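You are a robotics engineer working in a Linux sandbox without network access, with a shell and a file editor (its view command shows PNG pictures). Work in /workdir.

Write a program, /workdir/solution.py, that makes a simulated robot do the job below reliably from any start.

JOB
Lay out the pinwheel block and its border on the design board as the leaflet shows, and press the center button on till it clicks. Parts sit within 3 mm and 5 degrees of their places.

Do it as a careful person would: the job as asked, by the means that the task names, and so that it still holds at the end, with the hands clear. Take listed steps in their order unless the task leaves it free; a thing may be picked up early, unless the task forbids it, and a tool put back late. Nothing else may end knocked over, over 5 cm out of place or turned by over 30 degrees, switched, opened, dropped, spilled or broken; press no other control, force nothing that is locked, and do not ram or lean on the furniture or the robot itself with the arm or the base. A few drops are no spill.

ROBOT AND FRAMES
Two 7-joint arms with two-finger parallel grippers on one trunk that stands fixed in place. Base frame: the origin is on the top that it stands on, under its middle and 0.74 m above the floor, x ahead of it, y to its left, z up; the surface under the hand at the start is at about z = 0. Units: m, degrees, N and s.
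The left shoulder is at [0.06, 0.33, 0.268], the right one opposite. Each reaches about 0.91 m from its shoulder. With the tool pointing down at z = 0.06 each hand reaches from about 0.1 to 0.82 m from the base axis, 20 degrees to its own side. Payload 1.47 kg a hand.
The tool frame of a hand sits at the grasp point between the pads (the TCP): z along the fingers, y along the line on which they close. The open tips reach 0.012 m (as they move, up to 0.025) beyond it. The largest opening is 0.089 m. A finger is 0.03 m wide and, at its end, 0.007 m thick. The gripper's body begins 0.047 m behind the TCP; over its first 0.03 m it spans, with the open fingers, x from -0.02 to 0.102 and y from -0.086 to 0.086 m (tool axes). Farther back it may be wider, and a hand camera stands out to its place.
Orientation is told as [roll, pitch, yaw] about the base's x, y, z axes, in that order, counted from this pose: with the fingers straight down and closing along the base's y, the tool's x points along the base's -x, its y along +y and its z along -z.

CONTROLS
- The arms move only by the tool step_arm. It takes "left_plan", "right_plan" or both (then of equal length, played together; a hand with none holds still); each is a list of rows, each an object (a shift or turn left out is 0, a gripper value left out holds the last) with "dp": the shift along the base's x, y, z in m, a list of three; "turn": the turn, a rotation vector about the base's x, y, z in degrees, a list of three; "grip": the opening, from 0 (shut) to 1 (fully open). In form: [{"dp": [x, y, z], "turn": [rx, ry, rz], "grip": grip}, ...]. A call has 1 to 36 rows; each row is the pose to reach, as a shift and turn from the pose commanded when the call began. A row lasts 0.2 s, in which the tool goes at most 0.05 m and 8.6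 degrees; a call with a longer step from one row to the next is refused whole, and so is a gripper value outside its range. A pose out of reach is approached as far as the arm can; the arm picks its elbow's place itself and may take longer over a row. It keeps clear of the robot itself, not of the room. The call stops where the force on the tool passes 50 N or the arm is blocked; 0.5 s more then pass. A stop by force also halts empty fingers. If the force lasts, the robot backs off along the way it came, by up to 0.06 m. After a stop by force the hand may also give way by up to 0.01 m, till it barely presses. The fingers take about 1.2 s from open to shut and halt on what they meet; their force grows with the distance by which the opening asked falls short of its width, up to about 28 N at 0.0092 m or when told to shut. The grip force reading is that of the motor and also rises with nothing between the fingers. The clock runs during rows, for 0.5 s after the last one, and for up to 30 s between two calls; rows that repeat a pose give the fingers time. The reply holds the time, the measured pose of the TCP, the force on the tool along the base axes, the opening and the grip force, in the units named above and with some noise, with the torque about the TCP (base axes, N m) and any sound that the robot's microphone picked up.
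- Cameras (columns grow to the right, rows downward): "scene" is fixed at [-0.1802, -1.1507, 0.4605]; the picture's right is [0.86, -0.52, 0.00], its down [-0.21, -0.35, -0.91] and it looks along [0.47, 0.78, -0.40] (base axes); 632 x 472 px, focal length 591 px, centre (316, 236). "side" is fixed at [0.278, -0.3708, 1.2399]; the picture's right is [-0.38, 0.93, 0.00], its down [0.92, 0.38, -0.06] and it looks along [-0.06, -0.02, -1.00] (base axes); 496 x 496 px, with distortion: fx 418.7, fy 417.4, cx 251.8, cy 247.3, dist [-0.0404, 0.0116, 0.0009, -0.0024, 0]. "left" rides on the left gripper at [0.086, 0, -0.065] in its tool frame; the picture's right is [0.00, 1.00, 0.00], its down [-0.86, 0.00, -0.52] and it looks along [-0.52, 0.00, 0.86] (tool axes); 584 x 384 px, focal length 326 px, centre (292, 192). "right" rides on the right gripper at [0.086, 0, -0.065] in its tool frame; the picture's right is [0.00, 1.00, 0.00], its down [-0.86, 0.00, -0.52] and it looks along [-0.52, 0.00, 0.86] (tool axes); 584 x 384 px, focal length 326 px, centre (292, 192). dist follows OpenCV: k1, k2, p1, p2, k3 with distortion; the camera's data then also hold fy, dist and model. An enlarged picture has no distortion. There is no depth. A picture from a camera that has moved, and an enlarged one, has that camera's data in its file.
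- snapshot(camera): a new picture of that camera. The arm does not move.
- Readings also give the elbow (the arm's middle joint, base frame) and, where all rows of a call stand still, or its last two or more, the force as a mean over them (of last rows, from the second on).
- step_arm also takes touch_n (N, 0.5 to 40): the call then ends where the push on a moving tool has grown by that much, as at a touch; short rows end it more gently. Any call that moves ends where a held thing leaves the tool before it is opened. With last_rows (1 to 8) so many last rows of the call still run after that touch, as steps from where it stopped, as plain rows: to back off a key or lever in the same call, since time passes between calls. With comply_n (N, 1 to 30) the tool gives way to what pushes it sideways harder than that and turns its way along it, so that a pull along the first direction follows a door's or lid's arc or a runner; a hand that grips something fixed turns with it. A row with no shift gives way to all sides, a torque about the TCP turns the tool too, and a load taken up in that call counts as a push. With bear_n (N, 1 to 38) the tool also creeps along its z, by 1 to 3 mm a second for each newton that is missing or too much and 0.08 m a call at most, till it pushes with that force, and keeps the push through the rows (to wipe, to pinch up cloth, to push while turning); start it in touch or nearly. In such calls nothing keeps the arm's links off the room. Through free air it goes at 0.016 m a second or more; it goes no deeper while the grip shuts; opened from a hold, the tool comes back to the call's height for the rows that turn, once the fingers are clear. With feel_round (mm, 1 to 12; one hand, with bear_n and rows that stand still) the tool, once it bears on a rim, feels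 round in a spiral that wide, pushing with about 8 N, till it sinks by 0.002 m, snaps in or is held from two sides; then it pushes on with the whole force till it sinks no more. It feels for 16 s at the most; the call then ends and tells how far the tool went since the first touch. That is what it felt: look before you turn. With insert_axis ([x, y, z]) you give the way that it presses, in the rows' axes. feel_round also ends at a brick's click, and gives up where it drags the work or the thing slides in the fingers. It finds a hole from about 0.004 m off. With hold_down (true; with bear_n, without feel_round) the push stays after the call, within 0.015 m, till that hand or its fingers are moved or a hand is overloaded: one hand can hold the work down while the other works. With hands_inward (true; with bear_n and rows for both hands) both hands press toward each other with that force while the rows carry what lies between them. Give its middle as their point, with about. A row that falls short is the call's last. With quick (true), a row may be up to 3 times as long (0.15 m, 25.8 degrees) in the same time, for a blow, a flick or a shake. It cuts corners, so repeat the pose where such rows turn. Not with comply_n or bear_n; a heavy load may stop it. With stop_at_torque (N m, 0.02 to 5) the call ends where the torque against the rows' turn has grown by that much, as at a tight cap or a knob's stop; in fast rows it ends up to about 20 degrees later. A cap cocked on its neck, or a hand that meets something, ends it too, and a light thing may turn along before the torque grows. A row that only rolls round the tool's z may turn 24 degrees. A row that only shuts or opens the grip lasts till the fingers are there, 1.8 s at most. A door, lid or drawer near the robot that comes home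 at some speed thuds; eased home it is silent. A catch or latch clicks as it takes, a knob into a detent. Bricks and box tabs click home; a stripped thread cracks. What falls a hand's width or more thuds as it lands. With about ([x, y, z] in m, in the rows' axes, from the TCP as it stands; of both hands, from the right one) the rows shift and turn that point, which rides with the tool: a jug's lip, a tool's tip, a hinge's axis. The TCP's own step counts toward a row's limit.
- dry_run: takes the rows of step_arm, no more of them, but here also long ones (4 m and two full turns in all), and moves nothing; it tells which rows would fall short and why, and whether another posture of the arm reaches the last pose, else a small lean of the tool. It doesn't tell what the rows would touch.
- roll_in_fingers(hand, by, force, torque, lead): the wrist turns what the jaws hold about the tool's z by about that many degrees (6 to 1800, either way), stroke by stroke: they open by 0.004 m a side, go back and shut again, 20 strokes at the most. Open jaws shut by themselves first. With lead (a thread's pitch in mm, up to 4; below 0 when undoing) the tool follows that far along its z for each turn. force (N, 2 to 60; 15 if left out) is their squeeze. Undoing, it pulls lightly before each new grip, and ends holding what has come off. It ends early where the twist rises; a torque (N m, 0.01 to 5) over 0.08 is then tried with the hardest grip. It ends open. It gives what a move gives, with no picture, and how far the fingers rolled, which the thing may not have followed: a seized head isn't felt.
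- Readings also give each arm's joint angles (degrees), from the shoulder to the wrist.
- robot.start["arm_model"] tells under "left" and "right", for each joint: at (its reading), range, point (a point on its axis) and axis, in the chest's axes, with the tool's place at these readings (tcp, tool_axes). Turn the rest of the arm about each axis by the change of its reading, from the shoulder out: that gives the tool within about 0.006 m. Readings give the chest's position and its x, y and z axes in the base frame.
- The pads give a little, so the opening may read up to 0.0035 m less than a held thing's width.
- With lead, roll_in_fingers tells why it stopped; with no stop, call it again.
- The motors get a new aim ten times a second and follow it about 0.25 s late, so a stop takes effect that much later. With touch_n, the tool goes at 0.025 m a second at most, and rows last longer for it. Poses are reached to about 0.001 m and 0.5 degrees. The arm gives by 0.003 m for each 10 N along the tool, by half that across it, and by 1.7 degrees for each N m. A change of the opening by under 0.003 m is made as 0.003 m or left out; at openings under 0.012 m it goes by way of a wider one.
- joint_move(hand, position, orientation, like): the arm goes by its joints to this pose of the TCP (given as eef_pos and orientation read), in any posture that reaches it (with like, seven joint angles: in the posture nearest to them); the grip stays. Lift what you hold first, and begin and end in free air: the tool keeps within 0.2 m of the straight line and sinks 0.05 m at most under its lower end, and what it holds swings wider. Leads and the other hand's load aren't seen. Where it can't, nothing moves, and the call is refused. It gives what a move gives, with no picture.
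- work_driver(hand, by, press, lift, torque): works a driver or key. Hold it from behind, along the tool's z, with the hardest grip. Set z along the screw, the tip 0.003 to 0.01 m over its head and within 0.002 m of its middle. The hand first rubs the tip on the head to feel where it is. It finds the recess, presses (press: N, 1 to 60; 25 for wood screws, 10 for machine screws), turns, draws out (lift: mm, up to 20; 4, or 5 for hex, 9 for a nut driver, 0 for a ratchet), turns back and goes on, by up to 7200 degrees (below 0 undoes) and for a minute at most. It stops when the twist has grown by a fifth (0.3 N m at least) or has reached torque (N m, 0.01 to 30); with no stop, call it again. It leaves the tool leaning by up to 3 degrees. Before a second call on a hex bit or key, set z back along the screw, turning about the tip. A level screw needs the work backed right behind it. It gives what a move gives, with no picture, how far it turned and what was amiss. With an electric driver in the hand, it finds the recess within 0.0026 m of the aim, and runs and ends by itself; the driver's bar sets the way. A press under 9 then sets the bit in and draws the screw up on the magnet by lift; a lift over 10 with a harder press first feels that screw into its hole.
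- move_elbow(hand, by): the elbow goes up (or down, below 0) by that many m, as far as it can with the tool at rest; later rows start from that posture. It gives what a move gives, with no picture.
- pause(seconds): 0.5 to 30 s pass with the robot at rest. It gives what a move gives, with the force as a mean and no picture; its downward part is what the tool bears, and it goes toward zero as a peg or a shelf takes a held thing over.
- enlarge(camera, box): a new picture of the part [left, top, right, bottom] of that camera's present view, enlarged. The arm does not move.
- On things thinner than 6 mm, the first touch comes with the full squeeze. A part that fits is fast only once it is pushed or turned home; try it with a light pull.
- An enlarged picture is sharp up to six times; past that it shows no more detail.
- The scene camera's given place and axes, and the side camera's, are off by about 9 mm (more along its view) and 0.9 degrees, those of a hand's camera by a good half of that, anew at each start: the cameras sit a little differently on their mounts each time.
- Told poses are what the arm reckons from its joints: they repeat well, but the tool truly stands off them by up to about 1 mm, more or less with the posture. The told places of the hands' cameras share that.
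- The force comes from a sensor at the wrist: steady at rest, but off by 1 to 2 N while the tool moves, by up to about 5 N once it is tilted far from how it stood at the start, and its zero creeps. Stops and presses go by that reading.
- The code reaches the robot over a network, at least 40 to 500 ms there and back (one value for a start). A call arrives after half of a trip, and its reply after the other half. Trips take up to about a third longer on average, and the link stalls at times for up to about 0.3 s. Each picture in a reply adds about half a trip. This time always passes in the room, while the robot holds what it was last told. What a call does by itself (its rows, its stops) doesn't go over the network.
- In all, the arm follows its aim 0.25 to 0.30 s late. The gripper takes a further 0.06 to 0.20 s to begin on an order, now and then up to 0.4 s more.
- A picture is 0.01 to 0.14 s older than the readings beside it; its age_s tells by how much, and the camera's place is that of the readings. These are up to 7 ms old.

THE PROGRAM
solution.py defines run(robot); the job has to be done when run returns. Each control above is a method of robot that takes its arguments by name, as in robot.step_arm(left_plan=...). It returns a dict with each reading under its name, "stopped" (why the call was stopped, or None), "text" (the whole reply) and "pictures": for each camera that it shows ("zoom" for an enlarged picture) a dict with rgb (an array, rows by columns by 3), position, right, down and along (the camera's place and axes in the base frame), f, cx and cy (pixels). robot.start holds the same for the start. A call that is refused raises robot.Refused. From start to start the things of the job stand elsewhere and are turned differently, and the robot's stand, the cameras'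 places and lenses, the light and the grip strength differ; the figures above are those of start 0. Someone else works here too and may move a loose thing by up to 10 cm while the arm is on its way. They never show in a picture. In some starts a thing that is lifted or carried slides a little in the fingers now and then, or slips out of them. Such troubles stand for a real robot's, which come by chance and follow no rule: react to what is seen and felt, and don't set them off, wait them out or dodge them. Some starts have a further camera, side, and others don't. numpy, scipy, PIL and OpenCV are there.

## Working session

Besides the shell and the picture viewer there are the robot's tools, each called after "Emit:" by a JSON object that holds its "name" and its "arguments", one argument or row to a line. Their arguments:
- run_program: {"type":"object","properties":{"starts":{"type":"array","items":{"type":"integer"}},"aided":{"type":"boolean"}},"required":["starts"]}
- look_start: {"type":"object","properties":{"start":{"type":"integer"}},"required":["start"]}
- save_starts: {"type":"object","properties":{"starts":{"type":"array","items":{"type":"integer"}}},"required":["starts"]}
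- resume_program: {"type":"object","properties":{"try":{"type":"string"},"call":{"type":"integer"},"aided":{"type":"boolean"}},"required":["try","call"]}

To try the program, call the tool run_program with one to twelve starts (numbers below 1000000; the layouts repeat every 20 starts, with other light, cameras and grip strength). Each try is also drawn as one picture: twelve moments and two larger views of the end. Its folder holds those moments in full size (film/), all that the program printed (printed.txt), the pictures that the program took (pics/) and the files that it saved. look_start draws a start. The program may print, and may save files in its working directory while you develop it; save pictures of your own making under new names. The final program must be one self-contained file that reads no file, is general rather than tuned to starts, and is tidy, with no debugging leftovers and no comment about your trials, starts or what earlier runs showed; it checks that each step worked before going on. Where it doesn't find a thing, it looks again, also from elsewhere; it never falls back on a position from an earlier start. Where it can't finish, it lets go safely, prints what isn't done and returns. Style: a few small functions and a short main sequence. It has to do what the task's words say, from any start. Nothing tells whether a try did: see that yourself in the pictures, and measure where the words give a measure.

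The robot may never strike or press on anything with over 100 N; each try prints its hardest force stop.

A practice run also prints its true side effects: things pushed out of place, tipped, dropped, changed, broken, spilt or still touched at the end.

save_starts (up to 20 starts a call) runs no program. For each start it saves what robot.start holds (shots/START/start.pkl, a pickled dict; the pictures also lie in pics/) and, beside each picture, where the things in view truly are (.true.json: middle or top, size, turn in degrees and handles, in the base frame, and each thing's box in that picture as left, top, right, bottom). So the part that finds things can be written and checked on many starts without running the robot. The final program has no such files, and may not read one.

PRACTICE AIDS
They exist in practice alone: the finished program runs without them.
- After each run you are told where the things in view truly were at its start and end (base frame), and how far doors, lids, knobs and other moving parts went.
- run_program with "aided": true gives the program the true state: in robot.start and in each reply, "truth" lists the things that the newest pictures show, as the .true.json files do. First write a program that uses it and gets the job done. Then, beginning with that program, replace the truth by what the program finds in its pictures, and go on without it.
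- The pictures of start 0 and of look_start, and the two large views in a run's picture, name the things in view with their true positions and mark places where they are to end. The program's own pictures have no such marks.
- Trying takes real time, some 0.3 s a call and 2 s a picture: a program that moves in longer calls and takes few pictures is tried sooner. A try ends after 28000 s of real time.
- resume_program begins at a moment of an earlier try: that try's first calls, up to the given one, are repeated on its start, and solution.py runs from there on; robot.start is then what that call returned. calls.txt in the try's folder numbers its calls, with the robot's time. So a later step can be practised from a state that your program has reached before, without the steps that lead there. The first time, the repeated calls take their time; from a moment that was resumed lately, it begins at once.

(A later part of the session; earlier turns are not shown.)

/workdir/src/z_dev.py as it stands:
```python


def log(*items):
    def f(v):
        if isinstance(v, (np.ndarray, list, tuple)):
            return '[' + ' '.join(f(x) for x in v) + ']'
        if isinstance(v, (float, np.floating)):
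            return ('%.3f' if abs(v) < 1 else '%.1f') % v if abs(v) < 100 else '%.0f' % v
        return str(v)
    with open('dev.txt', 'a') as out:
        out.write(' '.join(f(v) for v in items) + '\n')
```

```bash
cd /workdir && ls -la . src dev && cat build.sh && cat src/a_geometry.py
```

```text
.:
total 84
drwxr-xr-x  8 agent agent  4096 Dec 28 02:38 .
drwxr-xr-x 22 root  root   4096 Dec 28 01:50 ..
-rwxr-xr-x  1 agent agent   224 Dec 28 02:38 build.sh
drwxr-xr-x  2 agent agent  4096 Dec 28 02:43 dev
-rw-r--r--  1 agent agent   759 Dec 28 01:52 mont.py
drwxr-xr-x  2 agent agent  4096 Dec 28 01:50 pics
drwxr-xr-x 21 agent agent  4096 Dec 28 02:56 runs
drwxr-xr-x 22 agent agent  4096 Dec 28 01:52 shots
-rw-r--r--  1 agent agent 43166 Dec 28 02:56 solution.py
drwxr-xr-x  2 agent agent  4096 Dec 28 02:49 src
drwxr-xr-x  3 agent agent  4096 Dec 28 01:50 start0

dev:
total 48
drwxr-xr-x 2 agent agent 4096 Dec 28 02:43 .
drwxr-xr-x 8 agent agent 4096 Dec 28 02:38 ..
-rw-r--r-- 1 agent agent 1595 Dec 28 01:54 ex_head.py
-rw-r--r-- 1 agent agent 5175 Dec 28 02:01 geo.py
-rw-r--r-- 1 agent agent 3577 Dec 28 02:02 geo2.py
-rw-r--r-- 1 agent agent 2218 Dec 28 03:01 lib.py
-rw-r--r-- 1 agent agent  552 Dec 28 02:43 pics.py
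-rw-r--r-- 1 agent agent  631 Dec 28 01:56 sheet.py
-rw-r--r-- 1 agent agent 3279 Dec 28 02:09 survey_ex.py
-rw-r--r-- 1 agent agent 2221 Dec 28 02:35 t_survey.py
-rw-r--r-- 1 agent agent 1097 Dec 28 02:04 truth.py

src:
total 64
drwxr-xr-x 2 agent agent  4096 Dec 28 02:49 .
drwxr-xr-x 8 agent agent  4096 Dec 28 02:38 ..
-rw-r--r-- 1 agent agent  6016 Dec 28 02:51 a_geometry.py
-rw-r--r-- 1 agent agent 12659 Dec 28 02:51 b_vision.py
-rw-r--r-- 1 agent agent 11495 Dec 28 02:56 c_motion.py
-rw-r--r-- 1 agent agent 12599 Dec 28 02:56 d_job.py
-rw-r--r-- 1 agent agent   397 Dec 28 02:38 z_dev.py
#!/bin/bash
cd /workdir
if [ "$1" = final ]; then cat src/[a-d]_*.py | grep -v '#DEV' > solution.py; else cat src/[a-d]_*.py src/z_dev.py > solution.py; fi
python3 -c "import solution"; rm -rf __pycache__; wc -l solution.py
"""Lays out the pinwheel block and its border on the design board and presses the button on.

Lengths are in metres, angles in radians and poses are 4 x 4 matrices in the base frame.
A hand's frame has its origin at the TCP, z up the fingers and the camera on its -x side.
"""
from collections import namedtuple

import cv2
import numpy as np
from numpy.linalg import inv, norm
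from scipy.ndimage import gaussian_filter1d
from scipy.optimize import least_squares, linear_sum_assignment
from scipy.spatial.transform import Rotation

DEG = np.pi / 180


# ---------------------------------------------------------------- poses

def frame(x=0.0, y=0.0, z=0.0, yaw=0.0, lean=0.0):
    """The pose at x, y, z, turned by yaw and then pitched by lean; takes arrays too."""
    x, y, z, yaw, lean = np.broadcast_arrays(x, y, z, yaw, lean)
    c, s, cl, sl, o = np.cos(yaw), np.sin(yaw), np.cos(lean), np.sin(lean), np.zeros(x.shape)
    cells = [c * cl, -s, c * sl, x, s * cl, c, s * sl, y, -sl, o, cl, z, o, o, o, o + 1]
    return np.stack(cells, -1).reshape(x.shape + (4, 4))


def grid(*axes):
    return [values.ravel() for values in np.meshgrid(*axes, indexing="ij")]


def carry(pose, points):
    """Points given in a pose's frame, in the base frame."""
    return points @ np.swapaxes(pose[..., :3, :3], -1, -2) + pose[..., None, :3, 3]


def nudged(pose, step):
    """The pose shifted by step[:3] and turned about its origin by the rotation vector step[3:]."""
    result = pose.copy()
    result[:3, 3] += step[:3]
    result[:3, :3] = Rotation.from_rotvec(step[3:]).as_matrix() @ pose[:3, :3]
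    return result


def step_between(start, end):
    turn = Rotation.from_matrix(end[:3, :3] @ start[:3, :3].T).as_rotvec()
    return np.r_[end[:3, 3] - start[:3, 3], turn]


def raised(pose, height):
    return frame(z=height) @ pose


def apart(a, b):
    return norm(a[..., :2, 3] - b[..., :2, 3], axis=-1)


def yaw_of(pose):
    return np.arctan2(-pose[..., 0, 1], pose[..., 1, 1])


def ramp(value, low, high):
    return np.clip((value - low) / (high - low), 0, 1)


# ---------------------------------------------------------------- the things of the job

INNER, OUTER, RIM = 0.0762, 0.127, 0.139         # the board's ribs and edge, from its centre
FLOOR, RIB_TOP, RIM_TOP, HUB_TOP, PIN_TOP = 0.009, 0.013, 0.015, 0.018, 0.027
PART_TOP, KNOB_TOP, KNOB_RADIUS = 0.009, 0.0225, 0.007
BUTTON_TOP, BUTTON_RADIUS = 0.013, 0.014
CARD_WIDTH, CARD_LENGTH, CARD_SLOPE = 0.425, 0.305, 60 * DEG

# One of the four pockets of each kind, as the leaflet shows them from above.
CELLS = {"red triangle": [(0, 0), (INNER, 0), (INNER, INNER)],
         "black triangle": [(0, 0), (INNER, INNER), (0, INNER)],
         "orange strip": [(INNER, -INNER), (OUTER, -INNER), (OUTER, INNER), (INNER, INNER)],
         "black square": [(INNER, INNER), (OUTER, INNER), (OUTER, OUTER), (INNER, OUTER)]}
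DARKER, REDDER, BROWNER = (-1, 0, 0), (1, -1.3, 0), (1.5, -1.8, 0)

Shape = namedtuple("Shape", "colour contrast corners edges top symmetry places")
Part = namedtuple("Part", "kind pose fit")


def edge_points(corners, inset, top, bottom, rounding):
    """Rows of x, y, outward normal, top, bottom and rounding along a polygon's sides."""
    rows = []
    for a, b in zip(corners, np.roll(corners, -1, 0)):
        count = max(1, int(norm(b - a) / 0.004))
        normal = np.array([b[1] - a[1], a[0] - b[0]]) / norm(b - a)
        for share in 0.12 + 0.76 * (np.arange(count) + 0.5) / count:
            rows.append([*(a + share * (b - a) - inset * normal), *normal, top, bottom, rounding])
    return np.array(rows)


def circle(radius, count):
    angles = (np.arange(count) + 0.5) * 2 * np.pi / count
    return radius * np.c_[np.cos(angles), np.sin(angles)]


def at_height(points, z):
    return np.c_[points, np.full(len(points), z)]


def patch_shape(kind, symmetry):
    """A patch with its knob at the origin, and its places in the board's frame."""
    colour, cell = kind.split()[0], np.array(CELLS[kind])
    corners = cell - cell.mean(0)
    places = frame(yaw=np.arange(4) * 90 * DEG) @ frame(*cell.mean(0), FLOOR)
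    edges = edge_points(corners, 0.0006, PART_TOP, 0.0045, 0.001)
    return Shape(colour, DARKER if colour == "black" else REDDER, corners, edges, PART_TOP, symmetry, places)


def board_shape():
    corners = circle(RIM * 2 ** 0.5, 4)
    edges = [edge_points(corners, 0, RIM_TOP, 0, 0.0005)]
    for turn in frame(yaw=np.arange(4) * 90 * DEG):
        for cell in CELLS.values():
            pocket = np.array(cell[::-1]) @ turn[:2, :2].T
            edges.append(edge_points(pocket, -0.0015, RIB_TOP, FLOOR, 0.0003))
    return Shape("any", BROWNER, corners, np.vstack(edges), RIM_TOP, 4, None)


def button_shape():
    corners = circle(BUTTON_RADIUS, 32)
    edges = edge_points(corners, 0, BUTTON_TOP, 0, 0.001)
    return Shape("orange", REDDER, corners, edges, BUTTON_TOP, 1, frame(z=[HUB_TOP]))


BOARD = board_shape()
SHAPES = {"red triangle": patch_shape("red triangle", 1),           # in the leaflet's order
          "black triangle": patch_shape("black triangle", 1),
          "orange strip": patch_shape("orange strip", 2),
          "black square": patch_shape("black square", 4),
          "button": button_shape()}


def solids(kind, pose):
    """The convex pieces of a part, each as its corner points."""
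    shape = SHAPES[kind]
    prisms = [(shape.corners, 0, shape.top)]
    if kind != "button":
        prisms.append((circle(KNOB_RADIUS, 8), PART_TOP, KNOB_TOP))
    return [carry(pose, np.vstack([at_height(c, low), at_height(c, high)])) for c, low, high in prisms]


def on_card(across, up):
    """Points of the leaflet's face, in a frame at the middle of its foot."""
    across, up = np.broadcast_arrays(across, up)
    return np.c_[up * np.cos(CARD_SLOPE), across - CARD_WIDTH / 2, up * np.sin(CARD_SLOPE)]


def off_board(board, spots):
    """How far these x, y lie outside the board's edge."""
    return abs((spots - board[:2, 3]) @ board[:2, :2]).max(-1) - RIM
```

```bash
cd /workdir && cat src/b_vision.py
```

```text
# ---------------------------------------------------------------- pictures

FINGER = np.array([(x * side, y, z) for side in (-1, 1) for x, y, z in
                   [(0.013, 0, -0.025), (0.013, 0.007, -0.025), (0.016, 0.015, -0.008),
                    (0.018, -0.001, 0.035), (0.018, 0.021, 0.035)]])


class Camera:
    """What is learnt about a hand camera: how it sits on its mount and how it shows the table."""

    def __init__(self):
        self.mount = np.eye(4)
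        self.greys = []

    def note_grey(self, rgb):
        pixels = cv2.blur(rgb, (5, 5))[:240:4, ::4].reshape(-1, 3) + 1.0
        red, blue = np.log(pixels[:, 0] / pixels[:, 1]), np.log(pixels[:, 1] / pixels[:, 2])
        self.greys.append(pixels[(abs(red) < 0.25) & (abs(blue) < 0.2) & (pixels[:, 1] > 60)])
        self.grey = np.median(np.vstack(self.greys + [[(128, 128, 128)]]), 0).astype(np.float32)


class View:
    """One picture of a hand camera."""

    def __init__(self, picture, camera, hand, opening):
        self.picture, self.camera, self.hand = picture, camera, hand
        self.told = frame(*picture["position"])
        axes = np.column_stack([picture[axis] for axis in ("right", "down", "along")])
        self.told[:3, :3] = Rotation.from_matrix(axes).as_matrix()
        self.colours = {}
        self.fingers = [carry(hand, (FINGER + (0, opening / 2, 0)) * (1, side, 1)) for side in (-1, 1)]

    @property
    def pose(self):
        return self.told @ self.camera.mount

    @property
    def rgb(self):
        return self.picture["rgb"].astype(np.float32) / self.camera.grey

    def pixels(self, points):
        local = (points - self.pose[:3, 3]) @ self.pose[:3, :3]
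        centre = np.array([self.picture["cx"], self.picture["cy"]]) - 0.5
        return centre + self.picture["f"] * local[..., :2] / np.maximum(local[..., 2:], 0.01)

    def ground(self, pixels, z):
        """Where the rays through these pixels meet the height z."""
        centre = np.array([self.picture["cx"], self.picture["cy"]]) - 0.5
        rays = at_height((pixels - centre) / self.picture["f"], 1) @ self.pose[:3, :3].T
        return self.pose[:3, 3] + rays * (z - self.pose[2, 3]) / np.minimum(rays[:, 2:], -0.1)

    def sample(self, image, points):
        pixels = self.pixels(points).astype(np.float32)
        return np.concatenate([cv2.remap(image, pixels[i:i + 30000], None, cv2.INTER_LINEAR)
                               for i in range(0, len(pixels), 30000)])

    def free(self, covers=()):
        """1 where neither the fingers nor the covering solids are in the way, else 0."""
        mask = np.ones(self.picture["rgb"].shape[:2], np.float32)
        for solid in [*self.fingers, *covers]:
            cv2.fillConvexPoly(mask, cv2.convexHull(self.pixels(solid).round().astype(np.int32)), 0)
        return cv2.erode(mask, np.ones((7, 7)), borderValue=0)

    def colour(self, name):
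        """How much each pixel looks like that colour, from -1 to 1."""
        maps = self.colours
        if not maps:
            r, g, b = cv2.split(cv2.GaussianBlur(self.rgb, (0, 0), 0.8) + 0.03)
            red, yellow = np.log(r / g), np.log(g / b)
            maps["orange"] = ramp(red, 0.4, 0.65) * ramp(yellow, 0.6, 0.95)
            maps["red"] = ramp(red, 0.3, 0.5) * ramp(yellow, 0.5, 0.3)
            maps["black"] = ramp(r, 0.38, 0.26) * ramp(red, 0.5, 0.35)
            maps["wood"] = ramp(yellow, 0.12, 0.25) * ramp(red, 0.03, 0.12) * (1 - sum(maps.values())).clip(0)
            maps["any"] = sum(maps.values()).clip(0, 1)
        return 2 * maps[name] - 1


def match(views, colour, poses, inside, outside, covers=(), weight=0.5):
    """For each pose, from -1 to 1: how well the colour shows on its inside points and not outside."""
    points = carry(poses, np.vstack([inside, outside]))
    total = seen = 0
    for view in views:
        free = view.free(covers)
        values = view.sample(np.dstack([view.colour(colour) * free, free]), points)
        total, seen = total + values[..., 0], seen + values[..., 1]
    shown = total / np.maximum(seen, 1)
    return weight * shown[:, :len(inside)].mean(1) - (1 - weight) * shown[:, len(inside):].mean(1)


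def beside_edges(edges, distance, z):
    return at_height(edges[:, :2] + distance * edges[:, 2:4], z)


def edge_gaps(view, shape, pose, reach, covers):
    """The shape's outline in sight: its points, their normals, the gaps from them to the
    nearest edges in the picture, how clear those edges are and the size of a pixel there."""
    eye = carry(inv(pose), view.pose[None, :3, 3])[0]
    spot, normal, (top, bottom, rounding) = shape.edges[:, :2], shape.edges[:, 2:4], shape.edges[:, 4:].T
    facing = ((eye[:2] - spot) * normal).sum(1) > 0
    core = np.c_[spot - rounding[:, None] * normal, np.where(facing, bottom + rounding, top - rounding)]
    along = at_height(normal[:, ::-1] * (-1, 1), 0)
    out = np.cross(along, eye - core)
    out /= norm(out, axis=1)[:, None]
    points = carry(pose, core + rounding[:, None] * out)
    seen = view.sample(view.free(covers), points[:, None])[:, 0] > 0.99
    if seen.sum() < 5:
        return np.zeros((0, 9))
    points, out, along = points[seen], out[seen] @ pose[:3, :3].T, along[seen] @ pose[:3, :3].T
    pixel = 1e-4 / norm(view.pixels(points + 1e-4 * out) - view.pixels(points), axis=1)
    span = max(2.5, reach / np.median(pixel))
    steps = np.arange(-np.ceil(span) - 2, np.ceil(span) + 2.1, 0.5)
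    lines = points[:, None] + (pixel[:, None] * steps)[..., None] * out[:, None]
    signal = view.rgb @ np.float32(shape.contrast)
    profile = sum(view.sample(signal, lines + (k * pixel[:, None] * along)[:, None]) for k in (-1.5, 0, 1.5)) / 3
    drop = -2 * gaussian_filter1d(profile, 1.6, axis=1, order=1)
    best = (drop * np.exp(-0.7 * (steps / span) ** 2))[:, 3:-3].argmax(1) + 3
    before, peak, after = (drop[np.arange(len(best)), best + k] for k in (-1, 0, 1))
    fine = np.clip((before - after) / np.minimum(2 * (before - 2 * peak + after), -1e-9), -1, 1)
    return np.c_[points, out, (steps[best] + 0.5 * fine) * pixel, ramp(peak, 0.008, 0.025), pixel]


def refine(views, shape, pose, reach, height=1e-5, tilt=1e-5, covers=()):
    """Fits the shape's outline to the edges within reach; height and tilt tell how unsure the pose
    is in those. Returns the pose and the share of the outline in sight that lies on an edge."""
    slack, moved = np.array([0.02, 0.02, height, tilt, tilt, 0.3]), np.zeros(6)
    for reach in np.r_[np.geomspace(reach, 0.001, 4), 0.001]:
        rows = np.vstack([edge_gaps(view, shape, pose, reach, covers) for view in views])
        if len(rows) == 0:
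            return pose, 0.0
        points, out, (gap, clear, pixel) = rows[:, :3], rows[:, 3:6], rows[:, 6:].T
        slopes = np.c_[out, np.cross(points - pose[:3, 3], out)]
        noise, step = 0.0003 + 0.5 * pixel, np.zeros(6)
        for _ in range(10):
            weight = clear / noise ** 2 / (1 + ((gap - slopes @ step) / np.maximum(reach / 4, noise / 2)) ** 2)
            step = np.linalg.solve((slopes.T * weight) @ slopes + np.diag(slack ** -2),
                                   slopes.T @ (weight * gap) - moved / slack ** 2)
        moved, pose = moved + step, nudged(pose, step)
    return pose, np.mean(clear * (abs(gap - slopes @ step) < noise))


def calibrate(views, board):
    """Fits the cameras' mounts to where the views show the board; returns the board's pose,
    or None if a camera does not show it."""
    cameras, sights = list({view.camera: None for view in views}), []
    for view in views:
        if view.sample(view.free(), carry(board, at_height(circle(0.1, 16), 0))[:, None]).mean() > 0.4:
            rough = refine([view], BOARD, board, 0.012, 0.002, 0.005)[0]
            pose, fit = refine([view], BOARD, rough, 0.004, 0.01, 0.03)
            log('  cal', view.hand[:3, 3], step_between(board, pose) * 1e3, fit)  #DEV
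            if fit > 0.6:
                sights.append((view, inv(view.pose) @ pose))
    if len({view.camera for view, _ in sights}) < len(cameras):
        return None

    def errors(values):
        for camera, step in zip(cameras, values[3:].reshape(-1, 6)):
            camera.mount = nudged(np.eye(4), step)
        board = frame(*values[:2], 0, values[2])
        misses = [step_between(board, view.pose @ seen) / (view.pose[2, 3] / 0.2) for view, seen in sights]
        return np.r_[(misses / np.array([1, 1, 0.3, 2, 2, 2]) * 1000).ravel(), values[3:] / 0.008]

    best = least_squares(errors, np.r_[board[:2, 3], yaw_of(board), np.zeros(6 * len(cameras))],
                         loss="soft_l1", x_scale=0.001).x
    errors(best)
    return frame(*best[:2], 0, best[2])


def find_board(views):
    """A rough pose of the board: the square of its size that stands out most from the table."""
    rim = edge_points(BOARD.corners, 0, 0, 0, 0)[::8]
    inside = np.vstack([beside_edges(rim, -d, RIM_TOP) for d in (0.015, 0.07)])
    outside = beside_edges(rim, 0.015, 0.005)
    poses = frame(*grid(np.arange(0.15, 0.65, 0.02), np.arange(-0.6, 0.6, 0.02), 0, np.arange(-40, 50, 10) * DEG))
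    rough = poses[match(views, "any", poses, inside, outside).argmax()]
    near = np.arange(-0.02, 0.021, 0.004)
    poses = rough @ frame(*grid(near, near, 0, np.arange(-10, 11, 2) * DEG))
    inside, outside = beside_edges(rim, -0.008, RIM_TOP), beside_edges(rim, 0.008, 0.005)
    return poses[match(views, "any", poses, inside, outside).argmax()]


def find_leaflet(views, board):
    """The pose of the leaflet's foot behind the board, by its drawings, and how well they match."""
    drawings = [(0.06, 0.065, 0.04), (0.165, 0.071, 0.025), (0.266, 0.058, 0.042), (0.37, 0.058, 0.02),
                (0.057, 0.193, 0.015), (0.368, 0.193, 0.02)]
    inside = np.vstack([on_card(*(np.array(grid(*[[-half, 0, half]] * 2)).T + middle).T)
                        for *middle, half in drawings])
    outside = np.vstack([on_card(*grid([0.004, 0.113, 0.212, 0.322, 0.42], np.linspace(0.02, 0.23, 7))),
                         on_card(np.linspace(0.02, 0.4, 12), 0.147)])
    best = frame(*board[:2, 3]) @ frame(RIM + 0.09)
    for reach in ((0.10, 0.35, 15 * DEG), (0.015, 0.015, 4 * DEG)):
        counts = (17, 57, 9) if reach[0] > 0.05 else (9, 9, 9)
        x, y, yaw = (np.linspace(-r, r, n) for r, n in zip(reach, counts))
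        poses = best @ frame(*grid(x, y, 0, yaw))
        scores = match(views, "any", poses, inside, outside)
        best = poses[scores.argmax()]
    return best, scores.max()


def candidates(view, kind, board, covers):
    """Rough poses of what looks like a part of that kind, each with how well its colour fits."""
    shape, top = SHAPES[kind], BUTTON_TOP if kind == "button" else KNOB_TOP
    middle = view.colour("orange" if kind == "button" else "wood") * view.free(covers)
    pixels, poses = np.argwhere(middle[::2, ::2] > 0)[:, ::-1] * 2, []
    for z in (0, RIB_TOP):
        spots = np.unique((view.ground(pixels, z + top)[:, :2] / 0.002).round(), axis=0) * 0.002
        near = norm(spots - view.pose[:2, 3], axis=1) < 1.6 * view.pose[2, 3]
        poses.append(frame(*spots[near & ((off_board(board, spots) < 0) == (z > 0))].T, z))
    poses = np.concatenate(poses)
    if len(poses) == 0:
        return
    if kind == "button":
        inside, outside = at_height(circle(0.01, 12), top), at_height(circle(0.026, 12), top / 2)
    else:
        inside, outside = at_height(circle(0.017, 16), PART_TOP), at_height(circle(0.003, 4), top - 0.003)
    scores = match([view], shape.colour, poses, inside, outside, covers)
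    inside, outside = (beside_edges(shape.edges, d, shape.top * 0.8) for d in (-0.004, 0.005))
    inside = np.vstack([inside] + [at_height(shape.corners * 0.78, shape.top)] * 3)
    near = np.arange(-0.006, 0.0061, 0.002)
    turns = [0] if kind == "button" else np.arange(0, 360 / shape.symmetry, 6) * DEG
    while scores.max() > 0.45:
        spot = poses[scores.argmax()]
        scores[apart(poses, spot) < 0.022] = 0
        trials = spot @ frame(*grid(near, near, 0, turns))
        fits = match([view], shape.colour, trials, inside, outside, covers, weight=0.75)
        if fits.max() > 0.6:
            yield trials[fits.argmax()], fits.max()


def find_parts(view, kind, board, covers):
    """The parts of that kind that the view may show."""
    for rough, colour_fit in candidates(view, kind, board, covers):
        height, tilt = (0.003, 0.05) if rough[2, 3] > 0 else (1e-5, 1e-5)
        pose, edge_fit = refine([view], SHAPES[kind], rough, 0.004, height, tilt, covers)
        if edge_fit > 0.4:
            yield Part(kind, pose, (edge_fit + colour_fit) / 2)
```

```bash
cd /workdir && cat src/c_motion.py
```

```text
# ---------------------------------------------------------------- room for the arms

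SHOULDERS = {"left": np.array([0.06, 0.33]), "right": np.array([0.06, -0.33])}
SHOULDER_HEIGHT, FINGER_TIP, WRIST, WRIST_OFFSET, FULL_OPENING = 0.268, 0.0245, 0.247, 0.076, 0.089
POSTS = [(0.06, 0.33, 0.058), (0.06, -0.33, 0.058), (-0.03, 0.0, 0.065)]       # arm bases and mast
HAND_BALLS = np.array([(0, 0, -0.005, 0.025), (0, 0.043, 0.05, 0.025), (0, -0.043, 0.05, 0.025),
                       (0, 0.022, 0.105, 0.035), (0, -0.022, 0.105, 0.035), (0.028, 0, 0.105, 0.03),
                       (-0.09, 0, 0.08, 0.03), (0, 0, 0.17, 0.045), (0, 0, 0.24, 0.05)])
HIGH, TOO_HARD = 0.39, 30


class Trouble(Exception):
    """A step did not go as it should."""


def polar(hand, pose):
    """Radius and bearing from the shoulder, height, twist of the wrist and lean of a hand's pose."""
    x, y = np.moveaxis(pose[..., :2, 3] - SHOULDERS[hand], -1, 0)
    bearing = np.arctan2(y, x)
    twist = (yaw_of(pose) - bearing) % (2 * np.pi)
    return np.stack([np.hypot(x, y), bearing, pose[..., 2, 3], twist, -np.arcsin(pose[..., 2, 0])], -1)


def from_polar(hand, state):
    radius, bearing, z, twist, lean = np.moveaxis(state, -1, 0)
    x, y = SHOULDERS[hand]
    return frame(x + radius * np.cos(bearing), y + radius * np.sin(bearing), z, bearing + twist, lean)


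def through(states, count):
    """States along straight legs between the given ones (the last axis but one), count a leg."""
    legs = np.linspace(states[..., :-1, :], states[..., 1:, :], count, axis=-2)
    return legs.reshape(states.shape[:-2] + (-1, 5))


def rows_needed(states):
    """How many rows each step between neighbouring states takes."""
    radius, bearing, z, twist, lean = np.moveaxis(np.diff(states, axis=-2), -1, 0)
    shift = norm([radius, bearing * states[..., 1:, 0], z], axis=0)
    return np.maximum(shift / 0.04, np.hypot(bearing + twist, lean) / (7.5 * DEG))


def effort(hand, start, end):
    """The length of a move, on the scale of Room.strain."""
    return 0.025 * rows_needed(np.stack(np.broadcast_arrays(polar(hand, start), polar(hand, end)), -2))[..., 0]


class Room:
    """Where the hands may go: clear of the leaflet and the robot, and low only over the job's things."""

    def __init__(self):
        self.leaflet, self.sides, self.depth = None, (-1.0, 1.0), 1.0

    def card(self):
        corners = on_card([0, CARD_WIDTH, CARD_WIDTH, 0], [0, 0, CARD_LENGTH, CARD_LENGTH])
        return carry(self.leaflet, corners)

    def take_in(self, spots):
        """Makes the low ground reach a little beyond these x, y."""
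        self.sides = (spots[:, 1].min() - 0.11, spots[:, 1].max() + 0.11)
        self.depth = max(self.leaflet[0, 3] + 0.19, spots[:, 0].max() + 0.06)

    def distance(self, points):
        x, y, z = np.moveaxis(points, -1, 0)
        gaps = [np.maximum(np.hypot(x - px, y - py) - radius, z - 0.3) for px, py, radius in POSTS]
        gaps += [self.depth - x, np.maximum(np.minimum(y - self.sides[0], self.sides[1] - y), z - 0.31)]
        if self.leaflet is not None:
            x, y, z = np.moveaxis((points - self.leaflet[:3, 3]) @ self.leaflet[:3, :3], -1, 0)
            face = np.maximum(z * np.cos(CARD_SLOPE) - x * np.sin(CARD_SLOPE), z - CARD_LENGTH * np.sin(CARD_SLOPE))
            side = abs(y) - CARD_WIDTH / 2
            gaps.append(np.where(np.minimum(face, side) > 0, np.hypot(face, side), np.maximum(face, side)))
        return np.min(gaps, axis=0)

    def strain(self, hand, poses, load=()):
        """How awkward these poses are for the arm: 0 if easy, over TOO_HARD if not to be tried."""
        balls = np.vstack([HAND_BALLS] + [(*corner, -0.01) for corner in load])
        centres = carry(poses, balls[:, :3])
        wrist = poses[..., :3, 3] + WRIST * poses[..., :3, 2] - (*SHOULDERS[hand], SHOULDER_HEIGHT)
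        radius = norm(wrist[..., :2], axis=-1)
        joint = poses[..., :3, 3] + WRIST * poses[..., :3, 2] - WRIST_OFFSET * wrist * (1, 1, 0) / radius[..., None]
        gap = np.minimum((self.distance(centres) - balls[:, 3]).min(-1), self.distance(joint) - 0.06)
        folded = np.hypot(radius - WRIST_OFFSET, wrist[..., 2])
        twist, lean = np.moveaxis(polar(hand, poses)[..., 3:], -1, 0)
        other = norm(poses[..., :2, 3] - SHOULDERS[hand] * (1, -1), axis=-1)
        excess = [(0.27 - other) / 0.02, (radius - 0.45) / 0.2, (0.03 - gap) / 0.005, (0.16 - folded) / 0.006, (folded - 0.6) / 0.007,
                  (abs(twist - np.pi) - 140 * DEG) / (4 * DEG), lean / (12 * DEG), -lean / (9 * DEG)]
        return (np.clip(excess, 0, None) ** 2).sum(0)

    def route(self, hand, start, end, load=()):
        """Poses, one a row, along the easiest of many ways between two poses."""
        a, b = polar(hand, start), polar(hand, end)
        chance = np.random.default_rng(0)
        vias = a + (b - a) * np.sort(chance.uniform(-0.2, 1.2, (400, 2, 5)).clip(0, 1), axis=1)
        vias[..., :2] += chance.normal(0, (0.09, 0.2), (400, 2, 2))
        vias[0] = np.linspace(a, b, 4)[1:3]
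        ways = through(np.concatenate([np.tile(a, (400, 1, 1)), vias, np.tile(b, (400, 1, 1))], axis=1), 20)
        strain = self.strain(hand, from_polar(hand, ways), load)
        rows = rows_needed(ways)
        best = ((rows * (1 + strain[:, 1:])).sum(1) + strain.max(1)).argmin()
        if strain[best].max() > max(TOO_HARD, *strain[best, [0, -1]]) + 5:
            raise Trouble("there is no clear way for the arm")
        done = np.r_[0, rows[best].cumsum()]
        marks = np.linspace(0, done[-1], int(done[-1]) + 2)[1:]
        return from_polar(hand, np.stack([np.interp(marks, done, values) for values in ways[best].T], -1))


# ---------------------------------------------------------------- moving and looking

class Arms:
    """The robot's controls in terms of poses; one hand works while the other is parked."""

    def __init__(self, robot, room):
        self.robot, self.room, self.reply, self.hand = robot, room, robot.start, "left"
        self.aims = {hand: self.measured(hand) for hand in SHOULDERS}
        self.cameras = {hand: Camera() for hand in SHOULDERS}

    def measured(self, hand):
        pose = frame(*self.reply[hand + "_eef_pos"])
        pose[:3, :3] = Rotation.from_euler("xyz", self.reply[hand + "_orientation"], degrees=True).as_matrix()
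        return pose

    @property
    def pose(self):
        return self.measured(self.hand)

    @property
    def opening(self):
        return self.reply[self.hand + "_gripper_width"]

    def rows(self, poses, **extra):
        """Rows to these poses from the present aim, their turns counted on past half a turn."""
        rows, last = [], np.zeros(3)
        for pose in poses:
            shift, turn = np.split(step_between(self.aims[self.hand], pose), 2)
            if norm(turn - last) > np.pi:
                turn -= 2 * np.pi * turn / norm(turn)
            last = turn
            rows.append({"dp": shift.tolist(), "turn": (turn / DEG).tolist(), **extra})
        return {self.hand + "_plan": rows}

    def follow(self, poses, opening=None, **options):
        """Goes through the poses; returns why the arm stopped early, or None."""
        extra = {} if opening is None else {"grip": opening / FULL_OPENING}
        for chunk in np.array_split(np.array([*poses, poses[-1]]), len(poses) // 22 + 1):
            self.reply = self.robot.step_arm(**self.rows(chunk, **extra), **options)
            miss = step_between(chunk[-1], self.pose)
            if self.reply["stopped"] or options.get("bear_n"):
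                self.aims[self.hand] = self.pose
                return self.reply["stopped"]
            self.aims[self.hand] = nudged(chunk[-1], 0.25 * miss) if norm(miss[:3]) < 0.002 else chunk[-1]
        return None

    def line(self, end, stride=0.03):
        start = self.aims[self.hand]
        step = step_between(start, end)
        count = int(max(norm(step[:3]) / stride, norm(step[3:]) / (7.5 * DEG))) + 1
        return [nudged(start, step * share) for share in np.arange(1, count + 1) / count]

    def go(self, poses, opening=None):
        """Goes through the poses in free air and makes sure that the hand got there."""
        stopped = self.follow(poses, opening)
        miss = step_between(poses[-1], self.pose)
        if stopped or norm(miss[:3]) > 0.006 or norm(miss[3:]) > 4 * DEG:
            self.aims[self.hand] = self.pose
            raise Trouble(stopped or "the arm fell short of its aim")

    def shift(self, end, opening=None):
        self.go(self.line(end), opening)

    def travel(self, end, opening=None, load=()):
        self.go([*self.room.route(self.hand, self.aims[self.hand], end, load)[:-1], end], opening)
        log('  J', self.hand, polar(self.hand, self.pose) / (1, DEG, 1, DEG, DEG), [int(j) for j in self.reply[self.hand + '_joint angles']], self.reply[self.hand + '_elbow'])  #DEV

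    def feel(self, end, force=3):
        """Goes slowly toward the pose; True if the hand touched something on the way."""
        return bool(self.follow(self.line(end, 0.004), touch_n=force))

    def grip(self, opening):
        self.reply = self.robot.step_arm(**{self.hand + "_plan": [{"grip": opening / FULL_OPENING}]})

    def reaches(self, poses):
        """Whether the robot says that it can go through these poses."""
        chosen = np.asarray(poses)[np.linspace(0, len(poses) - 1, min(len(poses), 36)).round().astype(int)]
        return not self.robot.dry_run(**self.rows(chosen)).get(self.hand + " hand would fall short")

    def swing(self, bearing, twist):
        """Rises and swings round to that bearing by the joints, which sets the elbow upright."""
        radius, start, z, start_twist, _ = polar(self.hand, self.pose)
        if z < HIGH - 0.03:
            self.travel(from_polar(self.hand, np.array([np.clip(radius, 0.32, 0.45), start, HIGH, start_twist, 0])))
        twist = np.clip(twist, 40 * DEG, 320 * DEG)
        end = from_polar(self.hand, np.array([0.37, bearing, HIGH, twist, 0]))
        side = -np.sign(SHOULDERS[self.hand][1])
        like = [side * bearing / DEG, -19, 0, 108, 0, 91, side * (180 - twist / DEG)]
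        try:
            self.reply = self.robot.joint_move(hand=self.hand, position=end[:3, 3].tolist(),
                                               orientation=[0, 0, yaw_of(end) / DEG], like=like)
            self.aims[self.hand] = self.pose
            log('  swing', self.hand, self.reply['stopped'], step_between(end, self.pose) * 1e3, [int(j) for j in self.reply[self.hand + '_joint angles']], self.reply['time_s'])  #DEV
        except self.robot.Refused:
            log('  swing refused')  #DEV
            self.travel(end)

    def park(self):
        self.swing(np.sign(SHOULDERS[self.hand][1]) * 80 * DEG, polar(self.hand, self.pose)[3])

    def use(self, hand, pose):
        """Makes this hand the working one, with its arm in a good posture to go to the pose."""
        fresh = hand != self.hand
        if fresh:
            self.park()
            self.hand = hand
        _, bearing, _, twist, _ = polar(hand, pose)
        if fresh or abs(self.reply[hand + "_joint angles"][2]) > 70:
            self.swing(np.clip(bearing, -55 * DEG, 55 * DEG), twist)

    def look(self):
        picture = self.robot.snapshot(camera=self.hand)["pictures"][self.hand]
        open('open.txt', 'a').write('%.4f\n' % self.opening)  #DEV
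        return View(picture, self.cameras[self.hand], self.pose, self.opening)
```

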